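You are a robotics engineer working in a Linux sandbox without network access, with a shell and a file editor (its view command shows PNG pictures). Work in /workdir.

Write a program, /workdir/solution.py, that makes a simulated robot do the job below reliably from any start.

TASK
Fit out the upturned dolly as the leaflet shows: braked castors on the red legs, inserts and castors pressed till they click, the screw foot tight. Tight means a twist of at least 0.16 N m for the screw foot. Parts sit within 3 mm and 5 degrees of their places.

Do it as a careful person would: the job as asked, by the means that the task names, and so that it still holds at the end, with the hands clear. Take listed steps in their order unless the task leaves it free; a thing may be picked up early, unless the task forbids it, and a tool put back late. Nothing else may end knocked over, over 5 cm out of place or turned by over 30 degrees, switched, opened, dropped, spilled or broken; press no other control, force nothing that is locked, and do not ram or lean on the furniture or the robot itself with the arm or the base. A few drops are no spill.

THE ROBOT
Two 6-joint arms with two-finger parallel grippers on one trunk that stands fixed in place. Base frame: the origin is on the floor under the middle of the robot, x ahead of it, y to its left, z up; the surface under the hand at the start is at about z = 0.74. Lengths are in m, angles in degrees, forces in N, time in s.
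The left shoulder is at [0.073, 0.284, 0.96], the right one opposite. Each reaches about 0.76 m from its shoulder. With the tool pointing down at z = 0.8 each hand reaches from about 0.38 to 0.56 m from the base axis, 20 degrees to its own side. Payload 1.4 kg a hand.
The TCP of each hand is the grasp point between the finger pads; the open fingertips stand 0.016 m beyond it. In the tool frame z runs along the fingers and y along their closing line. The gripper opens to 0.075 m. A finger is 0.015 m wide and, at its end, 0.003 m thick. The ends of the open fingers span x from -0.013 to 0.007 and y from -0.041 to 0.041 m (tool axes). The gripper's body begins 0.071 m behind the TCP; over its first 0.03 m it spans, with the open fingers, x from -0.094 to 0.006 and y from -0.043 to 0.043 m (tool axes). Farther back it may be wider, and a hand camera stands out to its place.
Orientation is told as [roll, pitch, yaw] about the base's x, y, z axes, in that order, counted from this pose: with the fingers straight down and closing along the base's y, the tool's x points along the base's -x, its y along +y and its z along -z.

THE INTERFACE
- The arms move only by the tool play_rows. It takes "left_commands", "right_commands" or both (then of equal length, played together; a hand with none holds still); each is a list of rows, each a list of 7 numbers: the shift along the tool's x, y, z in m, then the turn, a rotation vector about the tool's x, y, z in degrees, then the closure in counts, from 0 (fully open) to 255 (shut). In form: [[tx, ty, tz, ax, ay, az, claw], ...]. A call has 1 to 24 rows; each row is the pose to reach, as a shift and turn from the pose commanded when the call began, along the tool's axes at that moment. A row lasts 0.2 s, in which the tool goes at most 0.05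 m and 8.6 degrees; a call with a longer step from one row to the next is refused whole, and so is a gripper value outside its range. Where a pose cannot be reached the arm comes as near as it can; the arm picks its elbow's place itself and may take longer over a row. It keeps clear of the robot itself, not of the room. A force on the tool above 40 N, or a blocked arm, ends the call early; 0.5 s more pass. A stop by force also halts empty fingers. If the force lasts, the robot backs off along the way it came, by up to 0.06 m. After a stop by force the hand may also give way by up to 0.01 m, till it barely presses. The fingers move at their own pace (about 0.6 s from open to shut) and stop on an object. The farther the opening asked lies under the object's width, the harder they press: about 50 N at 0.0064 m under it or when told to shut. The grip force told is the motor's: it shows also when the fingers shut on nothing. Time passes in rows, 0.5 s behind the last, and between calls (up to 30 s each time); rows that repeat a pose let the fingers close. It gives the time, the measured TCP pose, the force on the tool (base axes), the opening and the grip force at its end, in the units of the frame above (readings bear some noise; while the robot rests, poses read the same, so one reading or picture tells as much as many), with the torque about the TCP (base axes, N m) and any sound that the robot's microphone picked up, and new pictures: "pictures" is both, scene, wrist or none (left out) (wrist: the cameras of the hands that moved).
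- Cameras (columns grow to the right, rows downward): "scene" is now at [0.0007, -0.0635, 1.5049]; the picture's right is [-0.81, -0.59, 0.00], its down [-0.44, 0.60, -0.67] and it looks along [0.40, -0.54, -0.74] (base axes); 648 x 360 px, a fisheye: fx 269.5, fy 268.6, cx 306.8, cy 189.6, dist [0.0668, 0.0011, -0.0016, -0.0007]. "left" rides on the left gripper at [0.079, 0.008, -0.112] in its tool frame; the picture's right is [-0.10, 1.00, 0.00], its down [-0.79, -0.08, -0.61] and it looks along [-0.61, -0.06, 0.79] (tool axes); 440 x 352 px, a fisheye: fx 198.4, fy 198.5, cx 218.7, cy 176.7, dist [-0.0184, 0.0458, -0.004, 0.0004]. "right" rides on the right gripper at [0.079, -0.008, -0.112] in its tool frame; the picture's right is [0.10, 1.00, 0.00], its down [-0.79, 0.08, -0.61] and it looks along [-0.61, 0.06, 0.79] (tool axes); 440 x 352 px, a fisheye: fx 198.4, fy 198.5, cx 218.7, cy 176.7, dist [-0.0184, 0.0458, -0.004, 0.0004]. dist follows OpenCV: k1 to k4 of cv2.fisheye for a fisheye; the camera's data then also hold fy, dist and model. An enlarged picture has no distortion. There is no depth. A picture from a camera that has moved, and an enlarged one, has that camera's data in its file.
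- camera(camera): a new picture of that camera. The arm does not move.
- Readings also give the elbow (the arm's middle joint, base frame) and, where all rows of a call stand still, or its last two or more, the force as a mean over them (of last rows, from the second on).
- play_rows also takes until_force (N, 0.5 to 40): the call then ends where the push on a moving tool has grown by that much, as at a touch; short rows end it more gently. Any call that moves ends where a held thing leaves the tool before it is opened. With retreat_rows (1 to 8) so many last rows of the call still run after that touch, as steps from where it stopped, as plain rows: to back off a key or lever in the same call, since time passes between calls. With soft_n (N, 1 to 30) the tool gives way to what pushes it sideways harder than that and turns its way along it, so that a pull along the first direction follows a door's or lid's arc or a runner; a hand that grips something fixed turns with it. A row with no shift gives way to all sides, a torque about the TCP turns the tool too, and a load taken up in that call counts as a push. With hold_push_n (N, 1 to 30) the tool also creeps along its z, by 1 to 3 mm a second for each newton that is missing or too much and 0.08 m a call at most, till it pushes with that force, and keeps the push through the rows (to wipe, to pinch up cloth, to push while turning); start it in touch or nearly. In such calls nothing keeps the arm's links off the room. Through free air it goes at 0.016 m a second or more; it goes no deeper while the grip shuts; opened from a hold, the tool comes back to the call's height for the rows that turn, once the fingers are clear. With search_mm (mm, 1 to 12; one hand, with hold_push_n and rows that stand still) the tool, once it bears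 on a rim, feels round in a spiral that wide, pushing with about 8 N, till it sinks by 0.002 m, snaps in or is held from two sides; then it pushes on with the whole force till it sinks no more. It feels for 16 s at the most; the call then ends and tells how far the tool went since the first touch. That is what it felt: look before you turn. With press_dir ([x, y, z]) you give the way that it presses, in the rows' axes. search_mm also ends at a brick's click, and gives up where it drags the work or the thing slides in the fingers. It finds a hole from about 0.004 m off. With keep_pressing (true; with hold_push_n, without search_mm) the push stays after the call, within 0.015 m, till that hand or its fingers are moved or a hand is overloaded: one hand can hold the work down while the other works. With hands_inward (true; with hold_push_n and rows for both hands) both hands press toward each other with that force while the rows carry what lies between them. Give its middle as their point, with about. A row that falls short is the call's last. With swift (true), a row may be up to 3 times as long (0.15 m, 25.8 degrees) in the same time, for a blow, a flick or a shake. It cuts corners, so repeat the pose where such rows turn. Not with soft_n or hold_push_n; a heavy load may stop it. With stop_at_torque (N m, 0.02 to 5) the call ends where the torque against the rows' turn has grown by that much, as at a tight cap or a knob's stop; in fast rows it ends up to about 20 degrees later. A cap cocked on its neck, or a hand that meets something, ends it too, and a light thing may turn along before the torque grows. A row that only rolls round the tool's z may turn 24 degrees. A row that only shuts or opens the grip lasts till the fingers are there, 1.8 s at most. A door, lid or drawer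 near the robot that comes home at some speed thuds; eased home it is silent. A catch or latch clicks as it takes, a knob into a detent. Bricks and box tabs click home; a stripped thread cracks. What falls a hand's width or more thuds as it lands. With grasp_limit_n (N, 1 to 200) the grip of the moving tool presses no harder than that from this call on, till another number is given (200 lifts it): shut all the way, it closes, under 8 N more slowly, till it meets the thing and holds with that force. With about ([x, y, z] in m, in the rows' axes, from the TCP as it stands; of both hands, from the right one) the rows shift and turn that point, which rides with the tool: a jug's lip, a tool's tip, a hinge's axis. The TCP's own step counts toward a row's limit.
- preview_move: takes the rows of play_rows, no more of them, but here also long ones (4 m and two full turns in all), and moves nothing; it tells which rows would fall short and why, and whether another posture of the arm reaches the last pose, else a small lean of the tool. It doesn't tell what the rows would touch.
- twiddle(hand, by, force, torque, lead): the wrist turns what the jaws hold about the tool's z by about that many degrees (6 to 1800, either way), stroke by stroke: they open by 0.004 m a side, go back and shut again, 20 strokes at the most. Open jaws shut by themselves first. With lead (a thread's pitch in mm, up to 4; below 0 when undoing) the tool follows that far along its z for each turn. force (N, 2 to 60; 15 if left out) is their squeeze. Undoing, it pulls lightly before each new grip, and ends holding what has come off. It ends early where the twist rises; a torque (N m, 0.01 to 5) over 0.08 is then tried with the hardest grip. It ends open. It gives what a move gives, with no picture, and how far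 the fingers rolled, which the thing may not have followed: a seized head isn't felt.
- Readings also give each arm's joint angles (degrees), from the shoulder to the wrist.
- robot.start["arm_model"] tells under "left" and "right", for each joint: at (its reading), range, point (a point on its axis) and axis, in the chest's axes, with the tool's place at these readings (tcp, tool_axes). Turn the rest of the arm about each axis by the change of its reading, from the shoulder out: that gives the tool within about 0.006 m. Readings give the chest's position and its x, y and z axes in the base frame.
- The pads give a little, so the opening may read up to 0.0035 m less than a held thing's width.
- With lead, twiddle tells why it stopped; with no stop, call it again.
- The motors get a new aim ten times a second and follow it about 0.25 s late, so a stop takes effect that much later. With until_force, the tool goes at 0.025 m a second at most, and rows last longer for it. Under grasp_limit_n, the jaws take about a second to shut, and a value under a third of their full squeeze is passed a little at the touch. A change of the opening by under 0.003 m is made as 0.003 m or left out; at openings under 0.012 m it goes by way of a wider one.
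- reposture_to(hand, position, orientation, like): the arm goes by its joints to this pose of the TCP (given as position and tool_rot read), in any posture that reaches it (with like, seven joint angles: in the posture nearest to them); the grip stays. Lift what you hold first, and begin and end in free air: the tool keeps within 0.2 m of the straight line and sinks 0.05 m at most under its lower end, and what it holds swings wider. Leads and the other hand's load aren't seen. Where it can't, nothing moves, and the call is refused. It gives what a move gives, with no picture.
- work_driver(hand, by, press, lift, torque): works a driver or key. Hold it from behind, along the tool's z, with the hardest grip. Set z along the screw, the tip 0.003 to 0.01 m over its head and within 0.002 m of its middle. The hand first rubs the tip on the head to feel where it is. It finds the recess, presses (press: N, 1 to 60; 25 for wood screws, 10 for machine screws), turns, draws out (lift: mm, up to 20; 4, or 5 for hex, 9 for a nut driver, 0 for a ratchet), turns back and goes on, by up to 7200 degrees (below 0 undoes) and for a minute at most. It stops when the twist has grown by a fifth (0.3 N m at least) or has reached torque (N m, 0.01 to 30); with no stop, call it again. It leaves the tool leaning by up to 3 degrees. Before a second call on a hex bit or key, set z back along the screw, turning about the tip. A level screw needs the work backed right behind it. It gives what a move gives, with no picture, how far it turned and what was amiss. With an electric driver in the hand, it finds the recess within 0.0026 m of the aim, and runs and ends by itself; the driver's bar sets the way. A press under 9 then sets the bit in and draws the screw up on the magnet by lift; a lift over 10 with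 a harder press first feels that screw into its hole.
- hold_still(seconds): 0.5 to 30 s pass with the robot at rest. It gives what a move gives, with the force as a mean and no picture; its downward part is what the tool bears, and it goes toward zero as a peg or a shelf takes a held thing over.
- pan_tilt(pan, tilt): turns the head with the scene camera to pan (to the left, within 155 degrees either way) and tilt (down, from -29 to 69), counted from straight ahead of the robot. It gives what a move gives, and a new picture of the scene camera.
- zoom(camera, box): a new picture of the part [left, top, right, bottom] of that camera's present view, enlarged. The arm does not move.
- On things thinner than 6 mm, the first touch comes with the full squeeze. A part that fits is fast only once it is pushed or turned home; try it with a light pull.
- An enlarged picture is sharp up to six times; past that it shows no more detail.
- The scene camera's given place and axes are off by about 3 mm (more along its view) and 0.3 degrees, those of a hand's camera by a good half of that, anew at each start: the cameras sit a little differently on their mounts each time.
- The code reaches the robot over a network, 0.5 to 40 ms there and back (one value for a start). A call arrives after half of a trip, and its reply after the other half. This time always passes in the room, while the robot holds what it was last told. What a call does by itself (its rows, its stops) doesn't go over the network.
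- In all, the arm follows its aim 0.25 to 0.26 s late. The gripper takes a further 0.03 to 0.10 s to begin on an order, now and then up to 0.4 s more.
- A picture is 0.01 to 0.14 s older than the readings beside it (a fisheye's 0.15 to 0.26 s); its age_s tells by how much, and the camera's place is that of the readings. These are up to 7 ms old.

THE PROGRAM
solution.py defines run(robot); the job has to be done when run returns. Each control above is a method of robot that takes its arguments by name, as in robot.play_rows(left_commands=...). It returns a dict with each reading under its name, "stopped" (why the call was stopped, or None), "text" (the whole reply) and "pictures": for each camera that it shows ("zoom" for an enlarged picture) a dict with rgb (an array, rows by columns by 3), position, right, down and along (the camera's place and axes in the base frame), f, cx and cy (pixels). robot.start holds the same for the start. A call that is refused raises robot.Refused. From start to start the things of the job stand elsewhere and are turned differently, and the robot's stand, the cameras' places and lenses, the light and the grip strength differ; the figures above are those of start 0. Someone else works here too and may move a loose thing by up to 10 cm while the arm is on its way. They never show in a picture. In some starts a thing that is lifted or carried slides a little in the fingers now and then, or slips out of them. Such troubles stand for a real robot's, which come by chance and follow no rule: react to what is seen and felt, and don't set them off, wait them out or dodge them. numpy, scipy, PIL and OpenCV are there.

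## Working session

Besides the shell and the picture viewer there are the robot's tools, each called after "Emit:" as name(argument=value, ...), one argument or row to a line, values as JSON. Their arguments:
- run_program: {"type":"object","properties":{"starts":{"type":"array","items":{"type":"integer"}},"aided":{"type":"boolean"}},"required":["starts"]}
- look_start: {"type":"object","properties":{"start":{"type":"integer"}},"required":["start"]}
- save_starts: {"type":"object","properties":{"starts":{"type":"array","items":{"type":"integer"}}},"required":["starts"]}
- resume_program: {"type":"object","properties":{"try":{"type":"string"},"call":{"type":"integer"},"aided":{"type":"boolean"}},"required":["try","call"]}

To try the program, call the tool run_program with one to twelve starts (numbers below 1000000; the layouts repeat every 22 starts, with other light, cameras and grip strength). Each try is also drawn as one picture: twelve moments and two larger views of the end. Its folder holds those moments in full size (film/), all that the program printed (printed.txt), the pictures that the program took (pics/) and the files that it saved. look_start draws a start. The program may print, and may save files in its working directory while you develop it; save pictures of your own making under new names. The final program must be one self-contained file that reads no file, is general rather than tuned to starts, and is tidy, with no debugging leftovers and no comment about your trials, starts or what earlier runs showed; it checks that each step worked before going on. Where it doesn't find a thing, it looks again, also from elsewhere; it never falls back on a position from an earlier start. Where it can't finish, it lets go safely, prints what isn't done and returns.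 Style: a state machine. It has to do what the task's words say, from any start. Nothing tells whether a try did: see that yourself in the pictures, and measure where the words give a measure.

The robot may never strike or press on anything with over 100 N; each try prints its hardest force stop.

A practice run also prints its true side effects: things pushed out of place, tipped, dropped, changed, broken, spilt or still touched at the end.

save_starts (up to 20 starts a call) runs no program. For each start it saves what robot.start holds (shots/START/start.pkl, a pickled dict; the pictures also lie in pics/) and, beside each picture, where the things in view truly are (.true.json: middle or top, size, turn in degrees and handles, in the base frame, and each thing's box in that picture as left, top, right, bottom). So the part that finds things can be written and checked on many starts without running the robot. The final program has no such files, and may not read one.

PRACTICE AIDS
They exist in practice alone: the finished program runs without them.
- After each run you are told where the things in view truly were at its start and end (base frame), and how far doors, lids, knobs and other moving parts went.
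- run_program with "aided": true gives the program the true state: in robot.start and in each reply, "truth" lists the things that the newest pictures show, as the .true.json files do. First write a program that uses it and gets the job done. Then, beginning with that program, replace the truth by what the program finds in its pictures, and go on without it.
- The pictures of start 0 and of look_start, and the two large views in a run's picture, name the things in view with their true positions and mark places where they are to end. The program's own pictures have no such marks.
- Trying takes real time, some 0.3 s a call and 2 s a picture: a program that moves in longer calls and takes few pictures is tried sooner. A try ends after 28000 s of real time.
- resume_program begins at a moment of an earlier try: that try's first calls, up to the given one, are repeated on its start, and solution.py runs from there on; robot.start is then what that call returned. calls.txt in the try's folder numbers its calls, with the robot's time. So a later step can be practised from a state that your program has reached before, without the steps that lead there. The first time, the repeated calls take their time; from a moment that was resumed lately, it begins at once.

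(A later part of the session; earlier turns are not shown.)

```bash
cd /workdir; cat src/c_arm.py src/d_things.py
```

```text
# ---------------------------------------------------------------- the arm

LINKS = np.array([(0, 0, 0), (0.02, 0, 0), (0, 0, 0.264), (-0.06, 0, 0.245), (0, 0, 0.074), (0, 0, 0)])
TOOL = np.array([0.044, 0, 0.1663])
JOINT_AXES = (2, 1, 1, 1, 0, 2)
JOINT_LOW = np.array([-148.0, -88, 2, -88, -88, -118])
JOINT_HIGH = np.array([148.0, 118, 175, 88, 88, 118])
MASSES = ((1, 1.4, (0, 0, 0.132)), (2, 1.0, (-0.03, 0, 0.122)), (3, 0.8, (0, 0, 0)), (5, 0.8, (0, 0, 0.066)))
SERVO_GIVE = 1 / (np.array([80.0, 80, 80, 10, 10, 10]) * DEG)    # degrees per N m
FRICTION = np.array([0.2, 0.5, 0.5, 0.38, 0.25, 0.3])            # degrees that a joint trails its aim
FLIPPED = np.diag([-1.0, 1, -1])
OPENING = 0.075


def link_poses(q):
    """Poses of the six links and the tool in the arm's own frame, for one set of joint angles or many."""
    q = np.asarray(q, float) * DEG
    T, poses = np.eye(4), []
    for k, axis in enumerate(JOINT_AXES):
        joint = np.broadcast_to(pose(LINKS[k]), q.shape[:-1] + (4, 4)).copy()
        a, b = (axis + 1) % 3, (axis + 2) % 3
        joint[..., a, a] = joint[..., b, b] = np.cos(q[..., k])
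        joint[..., b, a] = np.sin(q[..., k])
        joint[..., a, b] = -joint[..., b, a]
        T = T @ joint
        poses.append(T)
    return poses + [T @ pose(TOOL)]


def joint_angles(T):
    """Joint angles for tool poses in the arm's own frame; NaN where the arm is too short."""
    axes = T[..., :3, :3]
    wrist = T[..., :3, 3] - axes @ TOOL
    out = unit(wrist * (1, 1, 0))
    pitch = np.arctan2(dot(axes[..., 2], out), axes[..., 2, 2]) % (2 * np.pi)
    reach = dot(wrist, out) - LINKS[1, 0] - LINKS[4, 2] * np.sin(pitch)
    rise = wrist[..., 2] - LINKS[4, 2] * np.cos(pitch)
    upper, fore = np.linalg.norm(LINKS[2:4], axis=1)
    cosine = (reach ** 2 + rise ** 2 - upper ** 2 - fore ** 2) / (2 * upper * fore)
    bend = np.arccos(np.where(np.abs(cosine) <= 1, cosine, np.nan))
    shoulder = np.arctan2(reach, rise) - np.arctan2(fore * np.sin(bend), upper + fore * np.cos(bend))
    elbow = bend + np.arctan2(-LINKS[3, 0], LINKS[3, 2])
    ahead = out * np.cos(pitch)[..., None] - Z * np.sin(pitch)[..., None]
    return np.stack([np.arctan2(out[..., 1], out[..., 0]), shoulder, elbow, pitch - shoulder - elbow,
                     -np.arcsin(np.clip(dot(axes[..., 2], np.cross(Z, out)), -1, 1)),
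                     -np.arctan2(dot(axes[..., 1], ahead), dot(axes[..., 0], ahead))], -1) / DEG


def joint_room(q):
    """Degrees left to the nearest joint limit or to the outstretched elbow; negative beyond."""
    room = np.minimum(q - JOINT_LOW - (0, 0, 22, 0, 0, 0), JOINT_HIGH - q).min(-1)
    return np.nan_to_num(room, nan=-90.0)


def joint_torques(poses, point, force, last=5):
    """Torques that a force at a point on link number last puts on the joints."""
    return np.stack([dot(poses[k][..., :3, axis], np.cross(point - poses[k][..., :3, 3], force)) * (k <= last)
                     for k, axis in enumerate(JOINT_AXES)], -1)


def weight_torques(q):
    poses = link_poses(q)
    return sum(joint_torques(poses, (poses[k] @ (*centre, 1))[..., :3], -9.81 * mass * Z, k)
               for k, mass, centre in MASSES)


def shaken(q):
    """Aims that swing round q less and less, which leaves no joint stuck to one side by its friction."""
    return [q + swing * FRICTION * (1, 1, -1, 1, 1, 1) for swing in (1.4, -1.2, 1.0, -0.8, 0.6, 0.0)]


class Arm:
    """One arm as its motors know it: readings, and the aim that the rows are counted from."""

    def __init__(self, robot, side):
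        self.robot, self.side, self.claw = robot, side, 0.0
        self.chest = pose(robot.start["chest position"], squared(np.array(robot.start["chest axes"]).T))
        self.base = self.chest @ shift(0.06, 0.3 if side == "left" else -0.3)
        self.note(robot.start)
        self.aim = self.q
        self.mount = inverse(self.reading) @ camera_pose(robot.start["pictures"][side])

    def note(self, reply):
        self.reply = reply
        axes = Rotation.from_euler("xyz", reply[self.side + "_tool_rot"], degrees=True).as_matrix() @ FLIPPED
        self.reading = pose(reply[self.side + "_position"], axes)
        self.q = joint_angles(inverse(self.base) @ self.reading)
        self.width = reply[self.side + "_width"]
        self.force = np.array(reply[self.side + "_ft_force"])
        return reply

    def anchor(self, q=None):
        """Gives the arm an aim in absolute terms, after a call that has shifted it by an unknown amount."""
        self.aim = self.q if q is None else q
        T = self.base @ link_poses(self.aim)[-1]
        angles = Rotation.from_matrix(T[:3, :3] @ FLIPPED).as_euler("xyz", degrees=True)
        self.note(self.robot.reposture_to(hand=self.side, position=T[:3, 3].tolist(), orientation=angles.tolist()))

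    def play(self, aims, **options):
        """Plays one row for each set of joint angles, with more rows between those that lie too far apart."""
        path = [self.aim]
        for q in aims:
            distance, angle = apart(*link_poses([path[-1], q])[-1])
            path += list(np.linspace(path[-1], q, int(max(distance / 0.046, angle / 8.2)) + 2)[1:])
        for k in range(1, len(path), 21):
            part = path[k:k + 21]
            steps = [to_step(T) for T in inverse(link_poses(self.aim)[-1]) @ link_poses(part)[-1]]
            rows = [[*map(float, s[:3]), *map(float, s[3:] / DEG), self.claw] for s in steps]
            if k + 21 < len(path):
                reply = self.robot.play_rows(**{self.side + "_commands": rows}, **{**options, "pictures": "none"})
            else:
                reply = self.robot.play_rows(**{self.side + "_commands": rows}, **options)
            self.aim = part[-1]
            if self.note(reply)["stopped"]:
                break
        return self.reply


class Calibration:
    """Where the hand and its camera truly are, and the dolly: a Kalman filter fed with views of the dolly.

    The state holds the joints' zero errors and their sag under load, the errors of the arm's base and of the
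    camera's mount, and the dolly's place and heading."""

    SPREAD = np.r_[0.7, 0.6, 0.6, 2.5, 2.0, 2.5, 0.02, 0.05, 0.1, 0.4, 0.4, 0.4,
                   np.array([12, 8, 5]) * MM, np.array([0.2, 0.3, 0.05]) * DEG,
                   np.full(3, 0.6 * MM), np.full(3, 0.2 * DEG), 5 * MM, 5 * MM, 0.4]

    def __init__(self, arm):
        self.arm = arm
        self.state = np.r_[np.zeros(6), 0.05, 0.04, 0.1, 0.8, 1.2, 0.8, np.zeros(15)]
        self.doubt = np.diag(self.SPREAD ** 2)

    def put_dolly(self, T, mm=5.0, degrees=0.4):
        self.state[-3:] = T[0, 3], T[1, 3], heading(T)
        self.doubt[-3:], self.doubt[:, -3:] = 0, 0
        self.doubt[-3:, -3:] = np.diag([mm * MM, mm * MM, degrees]) ** 2

    def base(self, state=None):
        return self.arm.base @ to_pose((self.state if state is None else state)[12:18])

    def links(self, q, state=None):
        state = self.state if state is None else state
        return [self.base(state) @ T for T in link_poses(q + state[:6] + state[6:12] * weight_torques(q))]

    def tool(self, q=None, state=None):
        return self.links(self.arm.q if q is None else q, state)[-1]

    def mount(self, state=None):
        return self.arm.mount @ to_pose((self.state if state is None else state)[18:24])

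    def camera(self, q=None, state=None):
        return self.tool(q, state) @ self.mount(state)

    def dolly(self, state=None):
        x, y, angle = (self.state if state is None else state)[-3:]
        return shift(x, y, TABLE) @ turn(Z, angle)

    def joints(self, T):
        """The readings at which the tool truly has these poses."""
        true = q = joint_angles(inverse(self.base()) @ T)
        for _ in range(2):
            q = true - self.state[:6] - self.state[6:12] * weight_torques(q)
        return q

    def _slopes(self, q, state):
        """How a view's pose of the dolly changes with the state, and the scatter that the state leaves open."""
        nudges = np.diag(self.SPREAD * 1e-3)
        back = inverse(self.dolly(state)) @ self.camera(q, state)
        slopes = np.column_stack([to_step(back @ inverse(self.camera(q, state + n)) @ self.dolly(state + n))
                                  for n in nudges]) / nudges.diagonal()
        lever = adjoint(back @ inverse(self.mount()))
        return slopes, lever @ np.linalg.inv(belief(0.4, 0.12)) @ lever.T

    def dolly_belief(self, q):
        slopes, scatter = self._slopes(q, self.state)
        return np.linalg.inv(slopes @ self.doubt @ slopes.T + scatter)

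    def learn(self, q, seen, information):
        """Takes in the dolly's pose as the camera saw it at the readings q."""
        state = self.state
        for _ in range(3):
            slopes, scatter = self._slopes(q, state)
            scatter = scatter + np.linalg.inv(information / 4 + belief(50, 20))
            gain = self.doubt @ slopes.T @ np.linalg.inv(slopes @ self.doubt @ slopes.T + scatter)
            miss = to_step(inverse(self.dolly(state)) @ self.camera(q, state) @ seen)
            state = self.state + gain @ (miss + slopes @ (state - self.state))
        self.state, self.doubt = state, self.doubt - gain @ slopes @ self.doubt


# ---------------------------------------------------------------- the things of the job (sizes in mm)
# A part's origin is where it bears on its seat, and it goes in along its -z.

I = np.eye(4)
RAIL_END, RAIL_Y, LEG_X, LEG_TOP, BOSS_TOP, TUBE = 160, 90, 122, 65, 55, 12.5
RACK_TOP, RACK_SLOTS = 30, (-124, -62, 0, 62, 124)


def at(x=0.0, y=0.0, z=0.0):
    return shift(x * MM, y * MM, z * MM)


def sections(*rows):
    """Sections of a body from rows of (z, half width, corner radius), or of (z, radius) where it is round."""
    return [tuple(np.array(v) * MM for v in (row[0], row[1], row[-1])) for row in rows]


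def box(x, y, z, T=I):
    """A box for the collision checks, from its extents: its pose and half sizes."""
    low, high = np.array([x, y, z], float).T
    return T @ at(*(low + high) / 2), (high - low) / 2 * MM


def dolly_shape():
    shape, tube = Shape(3 * MM), (TUBE, 3.5)
    for sy in (-1, 1):
        shape.body(at(0, sy * RAIL_Y, TUBE) @ turn(Y, 90), sections((-RAIL_END, *tube), (RAIL_END, *tube)), "blue",
                   ends=(False, False))
        for sx in (-1, 1):
            end = at(sx * RAIL_END, sy * RAIL_Y, TUBE) @ turn(Y, 90 * sx)
            shape.mouth(end, 10.5 * MM, 0.8 * MM, "light", "light")
            points, normals, tangents = section(TUBE * MM, 3.5 * MM, shape.spacing)
            shape.edge(end, points, tangents, normals, Z, 0, None, "blue")
            top = normals @ end[2, :3] > 0.9
            shape.edge(end, points[top], tangents[top], normals[top], Z, 0, "blue")
            leg = at(sx * LEG_X, sy * RAIL_Y)
            shape.body(leg, sections((2 * TUBE, TUBE, 2.3), (LEG_TOP, TUBE, 2.3)), "red" if sx > 0 else "blue",
                       ends=(False, True))
            shape.mouth(leg @ at(z=LEG_TOP), 10.5 * MM, 0.8 * MM, "light", "light")
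    for x in (-75, 0, 75):
        shape.body(at(x, 0, TUBE) @ turn(X, 90), sections((-74.5, *tube), (74.5, *tube)), "blue", ends=(False, False))
    shape.body(I, sections((2 * TUBE, 10.5), (BOSS_TOP, 10.5)), "light", ends=(False, True))
    return shape.mouth(at(z=BOSS_TOP), 5 * MM, 5 * MM, "light", "light")


def buffer_shape():
    shape = Shape(1 * MM)
    shape.body(I, sections((-14, 8.6, 2), (-10, 10.4, 2), (0, 10.4, 2)), "black", ends=(True, False))
    return shape.body(I, sections((0, 12.45, 1.5), (13.5, 12.45, 1.5), (16, 9.85, 1.5)), "black")


def foot_shape():
    shape = Shape(1.5 * MM)
    shape.body(I, sections((-18, 4), (-16, 5), (0, 5)), "steel", ends=(True, False))
    shape.body(I, sections((0, 8.2), (8, 8.2)), "steel")
    shape.body(I, sections((8, 5), (54, 5)), "steel", ends=(False, False))
    return shape.body(I, sections((54, 20.3), (66.7, 20.3), (68, 19)), "black")


def ring_shape():
    shape = Shape(1.5 * MM)
    shape.body(I, sections((0, 25), (3, 28), (13, 28), (16, 25)), "yellow", creases={2: "light"},
               hole=sections((-1, 13.85, 1), (17, 13.85, 1)))
    for face in (at(z=14.4), at(z=1.6) @ turn(X, 180)):
        shape.mouth(face, 13.15 * MM, 2.2 * MM, "yellow", "light", flare=1)
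    return shape


def insert_shape():
    shape = Shape(1 * MM)
    shape.body(I, sections((-21, 9.1, 1), (-19, 10.3, 1), (0, 10.3, 1)), "white", ends=(True, False))
    shape.body(I, sections((0, 12.5, 1.9), (10, 12.5, 1.9), (11, 11.5, 1.9)), "white",
               hole=sections((-1, 6.5), (13, 6.5)))
    return shape.mouth(at(z=9.3), 5.7 * MM, 5.7 * MM, "light", "light", flare=1)


def castor_shape(braked):
    shape = Shape(1.5 * MM)
    shape.body(I, sections((-22, 4), (-20, 5), (0, 5)), "steel", ends=(True, False))
    shape.body(I, sections((0, 18), (10, 18), (12, 16)), "steel", creases={1: "steel", 2: "steel"})
    wheel = at(14.3, 0, 42) @ turn(X, 90)
    shape.body(wheel, sections((-9, 22), (-6, 25), (6, 25), (9, 22)), "grey")
    fork = np.array([(-16, 11), (17, 11), (23.8, 42), (19.3, 49.2), (9.3, 49.2), (4.8, 42)]) * MM
    for side, y in ((0, 13), (180, -11.3)):
        shape.body(wheel @ turn(X, side), sections((8, 15.2), (9.3, 15.2)), "light", ends=(False, True),
                   creases={1: "light"})
        shape.plate(at(y=y) @ turn(X, 90), fork, 1.7 * MM, "steel")
    if braked:
        shape.body(at(45.5, 0, 17) @ turn(Y, 77), sections((-28, (2, 10.5), 1), (0, (2, 10.5), 1)), "red",
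                   ends=(False, True))
    return shape


def finger_shape():
    """The outlines of the wide open fingers, in the tool's frame."""
    shape = Shape(1.5 * MM)
    outer = np.array([(7, 41.05, 14), (7, 43.15, 2), (7, 45.25, -10), (7, 53.55, -30)])
    inner = np.array([(6, 36.95, 15), (-8, 38.15, 15), (-20, 38.45, 2), (-34, 39.65, -12), (-50, 40.95, -28)])
    tip = np.array([(7, 38, 16.6), (7, 40.5, 16.6)])
    for side in (-1, 1):
        for line, faces in ((outer, (X, side * Y)), (inner, (-side * Y, unit(Z - X / 2))), (tip, (X, Z))):
            points = line * (1, side, 1) * MM
                shape.line(I, a, b, *faces, 0, "black")
    return shape


def pinch(T, tilt):
    """The tool's pose with its pads on T's z axis, leaning by tilt, and its lowest corner at T's level."""
    leaning = turn(Y, -tilt) @ pose(axes=FLIPPED) @ at(z=-12)
    corners = carry(leaning, np.array([(7, 0, 16), (-8, 0, 16)]) * MM)
    return T @ shift(z=-corners[:, 2].min()) @ leaning


def upright_grips(level, yaws, tilts):
    return [(pinch(at(z=level) @ turn(Z, yaw), tilt), tilt) for yaw in yaws for tilt in tilts]


def buffer_grips():
    """By the sides of the head, the fingers' straight edge just behind the shoulder; or the other way round."""
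    grips = []
    for side in range(0, 360, 90):
        lying = turn(Z, side) @ turn(Y, -90)
        for tilt in (-20, -10, 0, 10, 20, 30, 40):
            grip = pinch(at(z=-9 + max(tilt, 0) / 4), tilt)
            (x0, _, z0), (x1, _, z1) = carry(grip, np.array([(7, 0, 16), (7, 0, -20)]) * MM)
            edge = min(x0, np.interp(TUBE * MM, (z0, z1), (x0, x1)))
            grips.append((lying @ shift(2.5 * MM - edge) @ grip, tilt))
        grips += [(lying @ pinch(at(x, 0, -8) @ turn(Z, yaw), tilt), tilt) for tilt in (0, 15, 30, 40, 47)
                  for x, yaw in ((6, 0), (8, 180), (1, 90), (1, 270))]
    return grips


class Kind:
    """A sort of thing: its looks, its bulk, and for a part how it lies, is held and goes in."""

    def __init__(self, name, shape, colour, boxes, rests=(I,), turns=(0,), grips=(), width=0, depth=0,
                 squeeze=200, push=0, likeness=0.55):
        self.name, self.shape, self.colour, self.boxes, self.rests = name, shape, colour, boxes, rests
        self.turns = [turn(Z, angle) for angle in turns]
        self.grips, self.tilts = np.array([g[0] for g in grips]), np.array([g[1] for g in grips])
        self.width, self.depth, self.squeeze, self.push = width * MM, depth * MM, squeeze, push
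        self.likeness = likeness
        self.corners = np.vstack([carry(T, half * list(itertools.product((-1, 1), repeat=3))) for T, half in boxes])
        self.middle = (self.corners.min(0) + self.corners.max(0)) / 2
        self.radius = np.linalg.norm(self.corners - self.middle, axis=1).max()


def castor_kind(name, braked):
    boxes = [box((-5, 5), (-5, 5), (-22, 0)), box((-18, 18), (-18, 18), (0, 12)), box((-13, 24), (-15, 15), (12, 49)),
             box((-10, 39), (-9, 9), (32, 52)), box((-3, 31), (-9, 9), (20, 66))]
    return Kind(name, castor_shape(braked), "grey", boxes + [box((18, 46), (-11, 11), (9, 19))] * braked,
                rests=[], width=50, depth=22, push=30,
                grips=[(at(14.3) @ g, tilt) for g, tilt in upright_grips(31, (90, 270), (-15, 0, 15, 30, 45))])


SQUARE = (0, 90, 180, 270)
WIDE = (-TUBE, TUBE)
DOLLY = Kind("dolly", dolly_shape(), "blue",
             [box((-RAIL_END, RAIL_END), WIDE, (0, 25), at(y=y)) for y in (-RAIL_Y, RAIL_Y)]
             + [box(WIDE, (-RAIL_Y, RAIL_Y), (0, 25), at(x)) for x in (-75, 0, 75)]
             + [box(WIDE, WIDE, (0, LEG_TOP), at(x, y)) for x in (-LEG_X, LEG_X) for y in (-RAIL_Y, RAIL_Y)]
             + [box((-11, 11), (-11, 11), (0, BOSS_TOP))])
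RACK = Kind("rack", Shape(4 * MM).body(I, sections((0, (33, 153), 0.5), (RACK_TOP, (33, 153), 0.5)), "wood"), "wood",
            [box((-33, 33), (-153, 153), (0, RACK_TOP))], turns=(0, 180), likeness=0.33)
LEAFLET = Kind("leaflet", Shape(8 * MM).plate(turn(Y, -60), np.array([(0, -210), (297, -210), (297, 210), (0, 210)]) * MM,
                                              0.5 * MM, "white"), "white",
               [box((0, 297), (-210, 210), (-30, 2), turn(Y, -60))])
BUFFER = Kind("end buffer", buffer_shape(), "black", [box(WIDE, WIDE, (0, 16)), box((-10, 10), (-10, 10), (-14, 0))],
              rests=[at(z=TUBE) @ turn(Y, 90)], turns=SQUARE, grips=buffer_grips(), width=25, depth=14, push=14)
FOOT = Kind("screw foot", foot_shape(), "black",
            [box((-5, 5), (-5, 5), (-18, 0)), box((-8, 8), (-8, 8), (0, 54)), box((-19, 19), (-19, 19), (54, 68))],
            rests=[], turns=range(0, 360, 30), grips=upright_grips(52, range(0, 360, 45), (0,)), width=39, depth=18,
            push=4)
RING = Kind("bumper ring", ring_shape(), "yellow",
            [box((-26, 26), (-11, 11), (0, 16), turn(Z, angle)) for angle in (0, 45, 90, 135)], turns=SQUARE,
            grips=upright_grips(2.5, range(0, 360, 15), (0, 15, 30, 40)), width=56, depth=40, squeeze=20, push=5)
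INSERT = Kind("leg insert", insert_shape(), "white", [box(WIDE, WIDE, (0, 11)), box((-10, 10), (-10, 10), (-21, 0))],
              rests=[at(z=21)], turns=SQUARE, grips=upright_grips(1.8, SQUARE, (-15, 0, 15, 30, 45)), width=25,
              depth=21, push=30)
PLAIN, BRAKED = castor_kind("plain castor", False), castor_kind("braked castor", True)
FINGERS = finger_shape()


class Thing:
    """A thing on the table; a part that has been fitted has a seat."""

    def __init__(self, kind, T):
        self.kind, self.T, self.seat = kind, T, None

    def middle(self):
        return carry(self.T, self.kind.middle)

    def solids(self):
        return [solid.moved(self.T, 1.5 * MM) for solid in self.kind.shape.solids]


class Seat:
    """A place on the dolly that takes a part."""

    def __init__(self, kind, T, where):
        self.kind, self.T, self.where, self.part, self.tries = kind, T, where, None, 0


def leaflet_steps():
    """The seats in the dolly's frame (red legs toward +x), step by step as the leaflet shows them."""
    corners = [(sx, sy, f"{'red' if sx > 0 else 'blue'} corner {k + 1}") for sx in (-1, 1)
               for k, sy in enumerate((-1, 1))]

    def on_legs(kind, z, ends=(-1, 1)):
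        return [Seat(kind, at(sx * LEG_X, sy * RAIL_Y, z), where) for sx, sy, where in corners if sx in ends]

    return [[Seat(BUFFER, at(sx * RAIL_END, sy * RAIL_Y, TUBE) @ turn(Y, 90 * sx), where) for sx, sy, where in corners],
            [Seat(FOOT, at(z=BOSS_TOP), "middle boss")], on_legs(RING, 2 * TUBE), on_legs(INSERT, LEG_TOP),
            on_legs(PLAIN, LEG_TOP + 11, (-1,)), on_legs(BRAKED, LEG_TOP + 11, (1,))]
```

```bash
cd /workdir; cat src/e_space.py src/f_find.py src/g_hand.py
```

```text
# ---------------------------------------------------------------- room for the hand

FINGER_SECTIONS = np.array([(16, -8, 3), (-12, -34, 8), (-30, -52, 16), (-52, -94, 25), (-74, -94, 29)], float)
HAND_BALLS = np.array([(x, y, z, 2) for x in np.linspace(-92, 5, 6) for y in np.linspace(-46, 46, 5) for z in (-62, -96)]
                      + [(-44, 0, z, 34) for z in (-120, -160, -200, -240)]
                      + [(79, -8, -112, 26), (40, -4, -120, 22)]) * MM
ROBOT_BOXES = [box((-200, 165), (-440, 440), (-300, -110)), box((-10, 125), (-365, -235), (-110, 90))]


@functools.lru_cache(None)
def hand_balls(opening):
    """Centres and radii of balls that cover the hand, in the tool's frame."""
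    points = []
    for z in (16, 9, 0, -10, -20, -31, -42, -52, -63, -74):
        back, thickness = (np.interp(-z, -FINGER_SECTIONS[:, 0], FINGER_SECTIONS[:, k]) for k in (1, 2))
        splay = (16 - z) * 0.06
        points += [(x, side * (opening / MM / 2 + y), z, 0) for x in np.linspace(back, 7, int(-back / 14) + 3)
                   for side in (-1, 1) for y in (splay, thickness)]
    return np.r_[np.array(points) * MM, HAND_BALLS]


def hand_solids(T, opening):
    """What the hand hides from a camera."""
    parts = [[(x, side * (opening / MM / 2 + y), z) for z, back, thickness in rows for x in (back, 7)
              for y in (0, thickness)] for side in (-1, 1) for rows in (FINGER_SECTIONS[:2], FINGER_SECTIONS[1:])]
    parts += [list(itertools.product((-94, 7), (-48, 48), (-98, -60))),
              list(itertools.product((-75, -13), (-31, 31), (-220, -90)))]
    return [Solid(np.array(corners) * MM, grow=1.2 * MM).moved(T) for corners in parts]


class Space:
    """The boxes that the hand has to keep clear of."""

    def __init__(self, things, chest):
        boxes = [(thing.T @ T, half) for thing in things for T, half in thing.kind.boxes]
        boxes += [(chest @ T, half) for T, half in ROBOT_BOXES]
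        self.boxes = [(inverse(T), half) for T, half in boxes]

    def clearance(self, tools, balls, most=0.03, floor=0.0):
        """For each tool pose, the least distance of the balls from the boxes, and from the table plus floor."""
        points = (balls[:, :3] @ np.swapaxes(tools[:, :3, :3], 1, 2) + tools[:, None, :3, 3]).astype(np.float32)
        least = np.minimum((points[..., 2] - balls[:, 3]).min(1) - TABLE + floor, most)
        if len(tools) == 0:
            return least
        low, high = (points - balls[:, 3:]).min(1), (points + balls[:, 3:]).max(1)
        for back, half in self.boxes:
            gap = np.abs((low + high) / 2 - inverse(back)[:3, 3]) - (high - low) / 2 - half @ np.abs(back[:3, :3])
            near = np.flatnonzero(gap.max(1) < least)
            if len(near):
                beyond = np.abs(carry(back.astype(np.float32), points[near])) - half.astype(np.float32)
                outside = np.maximum(beyond, 0)
                distance = np.sqrt(dot(outside, outside)) + np.minimum(beyond.max(-1), 0) - balls[:, 3]
                least[near] = np.minimum(least[near], distance.min(1))
        return least


# ---------------------------------------------------------------- finding things

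CELL = 0.003
GROUND = np.stack(np.meshgrid(np.arange(0.12, 0.85, CELL), np.arange(-0.95, 0.25, CELL), TABLE), -1)[:, :, 0]

# Tests on the logarithms of red, green and blue, taken against the table's.
COLOURS = {"blue": lambda r, g, b: b - r > 0.75,
           "yellow": lambda r, g, b: (g - b > 0.55) & (g > -0.5),
           "black": lambda r, g, b: (r < -0.75) & (g < -0.55) & (b - r < 0.75),
           "white": lambda r, g, b: (b > 0.3) & (g > 0.1),
           "grey": lambda r, g, b: (b - r > 0.28) & (b - r < 0.75) & (g > -0.7) & (g < 0.2),
           "wood": lambda r, g, b: (r - b > 0.12) & (g < -0.15) & (r - g < 0.5)}


def hidden(view, points, blockers):
    eye = view.camera[:3, 3]
    return np.any([solid.first_hit(eye, points - eye) < 1.2 for solid in blockers] + [np.zeros(len(points))], axis=0)


def colour_spots(kind, view, height, blockers):
    """Places at that height where a patch of the kind's colour and size lies in plain sight, the likeliest first."""
    bare = GROUND[::6, ::6].reshape(-1, 3)
    bare = bare[view.shows(view.pixels(bare)) & (np.abs(bare[:, :2] - (0.4, -0.38)) < (0.2, 0.45)).all(1)]
    bare = bare[~hidden(view, bare, blockers)]
    if len(bare) < 20:
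        return []
    table = np.median(np.log(view.sample(view.pixels(bare)[None], 1.0)[0] + 6), axis=0)
    points = GROUND + Z * (height - TABLE)
    pixels = view.pixels(points)
    mask = COLOURS[kind.colour](*np.moveaxis(np.log(view.sample(pixels, 1.0) + 6) - table, -1, 0)) & view.shows(pixels)
    mask[mask] = ~hidden(view, points[mask], blockers)
    size = 0.45 * kind.radius / CELL
    inner, outer = (cv2.GaussianBlur(mask.astype(np.float32), (0, 0), size * k, borderType=cv2.BORDER_CONSTANT)
                    for k in (1, 2))
    worth = inner - outer
    peaks = (worth == maximum_filter(worth, int(3 * size))) & (worth > 0.04)
    return points[peaks][np.argsort(-worth[peaks])]


def lying_belief(T, across, height, tilt, spin):
    """Information on the pose T of a thing that lies on the table, in the thing's own axes."""
    axes = np.kron(np.eye(2), T[:3, :3])
    return axes.T @ belief((across, across, height), (tilt, tilt, spin)) @ axes


def poses_about(kind, place):
    """The ways a thing of that kind can lie with its middle over a place."""
    step = 15 if kind.radius < 0.1 else 6
    poses = []
    for rest in kind.rests:
        period = 360 // len(kind.turns) if abs(rest[2, 2]) > 0.99 else 360
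        middle = carry(rest, kind.middle)
        poses += [shift(place[0], place[1], TABLE) @ turn(Z, yaw) @ shift(-middle[0], -middle[1]) @ rest
                  for yaw in range(0, period, step)]
    return poses


def locate(kind, guesses, view, blockers, reach):
    """The best fit of a thing that lies within reach mm of one of the guessed poses, or None."""
    slack = kind.radius / MM * (7 if kind.radius < 0.1 else 3) * DEG
    slid = []
    for T in guesses:
        score, swung = slide_to_match(kind.shape, T, view, blockers, reach, slack / 2)
        before, after = carry(T, kind.middle), carry(swung, kind.middle)
        slid.append((score, pose(view.at_height(view.pixels(after), before[2]) - before) @ T))
    slid.sort(key=lambda entry: -entry[0])
    reaches = [r for r in (16, 10, 6, 4) if r < 2 * slack] + [3, 2, 1.2, 0.8]
    fits = [fit_shape(kind.shape, T, [view], lying_belief(T, reach, 0.8 * slack, 0.1 * slack, 15), reaches, blockers)
            for score, T in slid[:4] if score > max(0.25, 0.8 * slid[0][0])]
    best = max(fits, key=lambda fit: fit.share * min(fit.found, 60), default=None)
    return best if best is not None and best.good(kind.likeness) else None


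def search(kind, view, blockers, count):
    """Up to count things of a kind that lie on the table and are not among the blockers."""
    found = []
    for place in colour_spots(kind, view, TABLE + carry(kind.rests[0], kind.middle)[2], blockers)[:count + 5]:
        others = list(blockers) + [solid for thing in found for solid in thing.solids()]
        if len(found) < count and not hidden(view, place[None], others[len(blockers):])[0]:
            fit = locate(kind, poses_about(kind, place), view, others, min(0.55 * kind.radius / MM, 70))
            if fit is not None:
                origin = view.at_height(view.pixels(fit.T[:3, 3]), TABLE + kind.rests[0][2, 3])
                found.append(Thing(kind, pose(origin, fit.T[:3, :3])))
    return found


def search_rack(rack, view, blockers):
    """The castors and the foot that stand in the rack's holes."""
    found = []
    for y in RACK_SLOTS:
        slot = rack.T @ at(0, y, RACK_TOP)
        fits = [(locate(kind, [slot @ turn(Z, yaw) for yaw in yaws], view, blockers, 8), kind)
                for kind, yaws in ((PLAIN, range(0, 360, 15)), (FOOT, (0,)))]
        fits = [(fit.share, fit.T, kind) for fit, kind in fits if fit is not None]
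        if fits:
            _, T, kind = max(fits, key=lambda entry: entry[0])
            found.append(Thing(BRAKED if kind is PLAIN and has_pedal(T, view) else kind, T))
    return found


def has_pedal(T, view):
    points = carry(T, np.array(list(itertools.product((36, 40, 44), (-8, -4, 0, 4, 8), (17,)))) * MM)
    red, green, _ = np.log(view.sample(view.pixels(points)[None], 0.6)[0] + 6).T
    return np.sum(red - green > 0.6) >= 3


# ---------------------------------------------------------------- the working hand

MARGIN = 0.014    # room kept round the hand on its way


class Trouble(Exception):
    """A step did not go as it should."""


def eased(a, b):
    """Joint aims from a to b that start and end gently."""
    count = int(np.abs((b - a) * (1.4, 1.4, 1.2, 1, 1, 1)).max() / 5.2) + 2
    return list(a + (b - a) * (1 - np.cos(np.linspace(0, np.pi, count + 1)[1:, None])) / 2)


def line_between(A, B, step):
    """Poses on the straight way from A to B, at most step metres and 6 degrees apart."""
    move = to_step(inverse(A) @ B)
    count = int(max(np.linalg.norm(move[:3]) / step, np.linalg.norm(move[3:]) / DEG / 6)) + 1
    return np.array([A @ to_pose(move * k / count) for k in range(1, count + 1)])


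def zoom_on(robot, name, picture, camera, point, radius):
    """An enlarged picture of a ball in space, from a camera at a pose whose lens is that of the picture."""
    view = View(picture, camera)
    distance = np.linalg.norm(point - camera[:3, 3])
    half = min(max(view.focal[0] * np.arctan(radius / distance), 37), view.size.min() / 2)
    middle = np.clip(view.pixels(np.asarray(point)), half, view.size - half)
    return robot.zoom(camera=name, box=[int(v) for v in np.r_[middle - half, middle + half]])["pictures"]["zoom"]


def load_balls(kind, hold):
    """Points over a held part, in the tool's frame."""
    grid = np.array(list(itertools.product((-1, 0, 1), repeat=3)))
    points = carry(hold, np.vstack([carry(T, half * grid) for T, half in kind.boxes]))
    return np.pad(points, ((0, 0), (0, 1)))


class Hand:
    """The right hand with its camera, moved by where it truly is."""

    def __init__(self, robot):
        self.robot, self.arm = robot, Arm(robot, "right")
        self.model = Calibration(self.arm)
        self.part = self.hold = None    # what it holds, and that part's pose in the tool's frame
        self.chance = np.random.default_rng(0)

    def tool(self):
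        return self.model.tool()

    def solids(self):
        return hand_solids(self.tool(), self.arm.width)

    def balls(self):
        balls = hand_balls(round(self.arm.width, 3))
        return balls if self.part is None else np.r_[balls, load_balls(self.part.kind, self.hold)]

    def zoom(self, point, radius):
        lens = self.robot.start["pictures"]["right"]
        picture = zoom_on(self.robot, "right", lens, self.model.camera(), point, radius)
        return View(picture, self.model.camera())

    def wide_view(self):
        return View(self.robot.camera(camera="right")["pictures"]["right"], self.model.camera())

    def room(self, poses):
        return joint_room(self.model.joints(poses))

    def joints(self, poses):
        q = self.model.joints(poses)
        if np.min(joint_room(q)) < 0.5:
            raise Trouble("a pose is out of reach")
        return q

    def play(self, aims, **options):
        reply = self.arm.play(aims, **options)
        if reply["stopped"]:
            self.arm.anchor()
            raise Trouble(f"the arm was stopped ({reply['stopped']})")
        return reply

    def fingers(self, opening, limit=200):
        self.arm.claw = float(255 * (1 - min(opening, OPENING) / OPENING))
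        self.play([self.arm.aim] * (4 if limit == 200 else 7), grasp_limit_n=limit)

    def glide(self, T, step=0.01, settle=False):
        """Moves the tool along a straight line."""
        aims = list(self.joints(line_between(self.model.tool(self.arm.aim), T, step)))
        self.play(aims + (shaken(aims[-1]) if settle else []))

    def leaning(self, T, point, force):
        """The aim at which the tool, held at pose T, presses at a point with that force."""
        q = self.joints(T)
        return q + SERVO_GIVE * joint_torques(self.model.links(q), point, force)

    def route(self, goal, space):
        """Corners of a way through joint space to the goal that keeps clear of everything, or None."""
        start, balls = self.arm.aim, self.balls()
        ends = self.model.tool(np.array([start, goal]))
        end_room = space.clearance(ends, balls)
        for attempt in range(400):
            lifts = self.chance.normal(0, (0.3, 1, 0.7, 0.7, 0.2, 0.5), (2, 6)) * min(attempt / 3 + 4, 22)
            lifts[:, 1] = -np.abs(lifts[:, 1])
            corners = ([start, goal] if attempt == 0 else [start, (start + goal) / 2 + lifts[0], goal] if attempt % 3 == 1
                       else [start, start + lifts[0], goal + lifts[1], goal])
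            path = np.vstack([np.linspace(a, b, int(np.abs(b - a).max() / 1.5) + 2) for a, b in zip(corners, corners[1:])])
            if joint_room(path).min() < min(2, joint_room(start)):
                continue
            tools = self.model.tool(path)
            gone = np.linalg.norm(tools[:, None, :3, 3] - ends[:, :3, 3], axis=-1)
            if np.all(space.clearance(tools, balls) >= np.minimum((end_room + 0.25 * gone).min(1) - MM, MARGIN)):
                return corners
        return None

    def travel(self, goal, space, settle=False):
        """Takes the hand to a pose, or to joint angles, round whatever stands in the way."""
        corners = self.route(self.joints(goal) if goal.ndim == 2 else goal, space)
        if corners is None:
            raise Trouble("no free way for the hand")
        aims = [q for a, b in zip(corners, corners[1:]) for q in eased(a, b)]
        self.play(aims + (shaken(aims[-1]) if settle else aims[-1:]))

    def viewpoint(self, point, distance, space, swing=0):
        """A free pose from which the camera has a point in plain sight, turned by about swing from the arm's plane."""
        bearing = np.arctan2(*(point - self.arm.base[:3, 3])[1::-1]) / DEG
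        options = sorted(itertools.product((0, -25, 25, -55, 55), (0, 10, 20, 30, 40, -10), (1, 0.8, 0.6)),
                         key=lambda o: abs(o[0]) / 2 + abs(o[1]) + 70 * (1 - o[2]))
        poses = np.array([pose(point) @ turn(Z, bearing) @ turn(Y, -tilt) @ turn(Z, swing + more)
                          @ pose(axes=FLIPPED) @ shift(-0.02, 0, -distance * share) for more, tilt, share in options])
        poses = poses[self.room(poses) > 5]
        poses = poses[space.clearance(poses, self.balls()) > MARGIN]
        if len(poses) == 0:
            raise Trouble("no free place to look from")
        return poses[0]

    def find_fingers(self, views):
        """Corrects the camera's given place on the hand by where the wide open fingers show in its views."""
        lever = adjoint(self.arm.mount)
        prior = np.linalg.inv(lever @ np.linalg.inv(belief(2.0, 0.15)) @ lever.T)
        fit = fit_shape(FINGERS, I, [view.taken_from(self.arm.mount) for view in views], prior, (5, 3, 2, 1, 0.7))
        if fit.good(0.45, 60):
            self.arm.mount = inverse(fit.T) @ self.arm.mount
```

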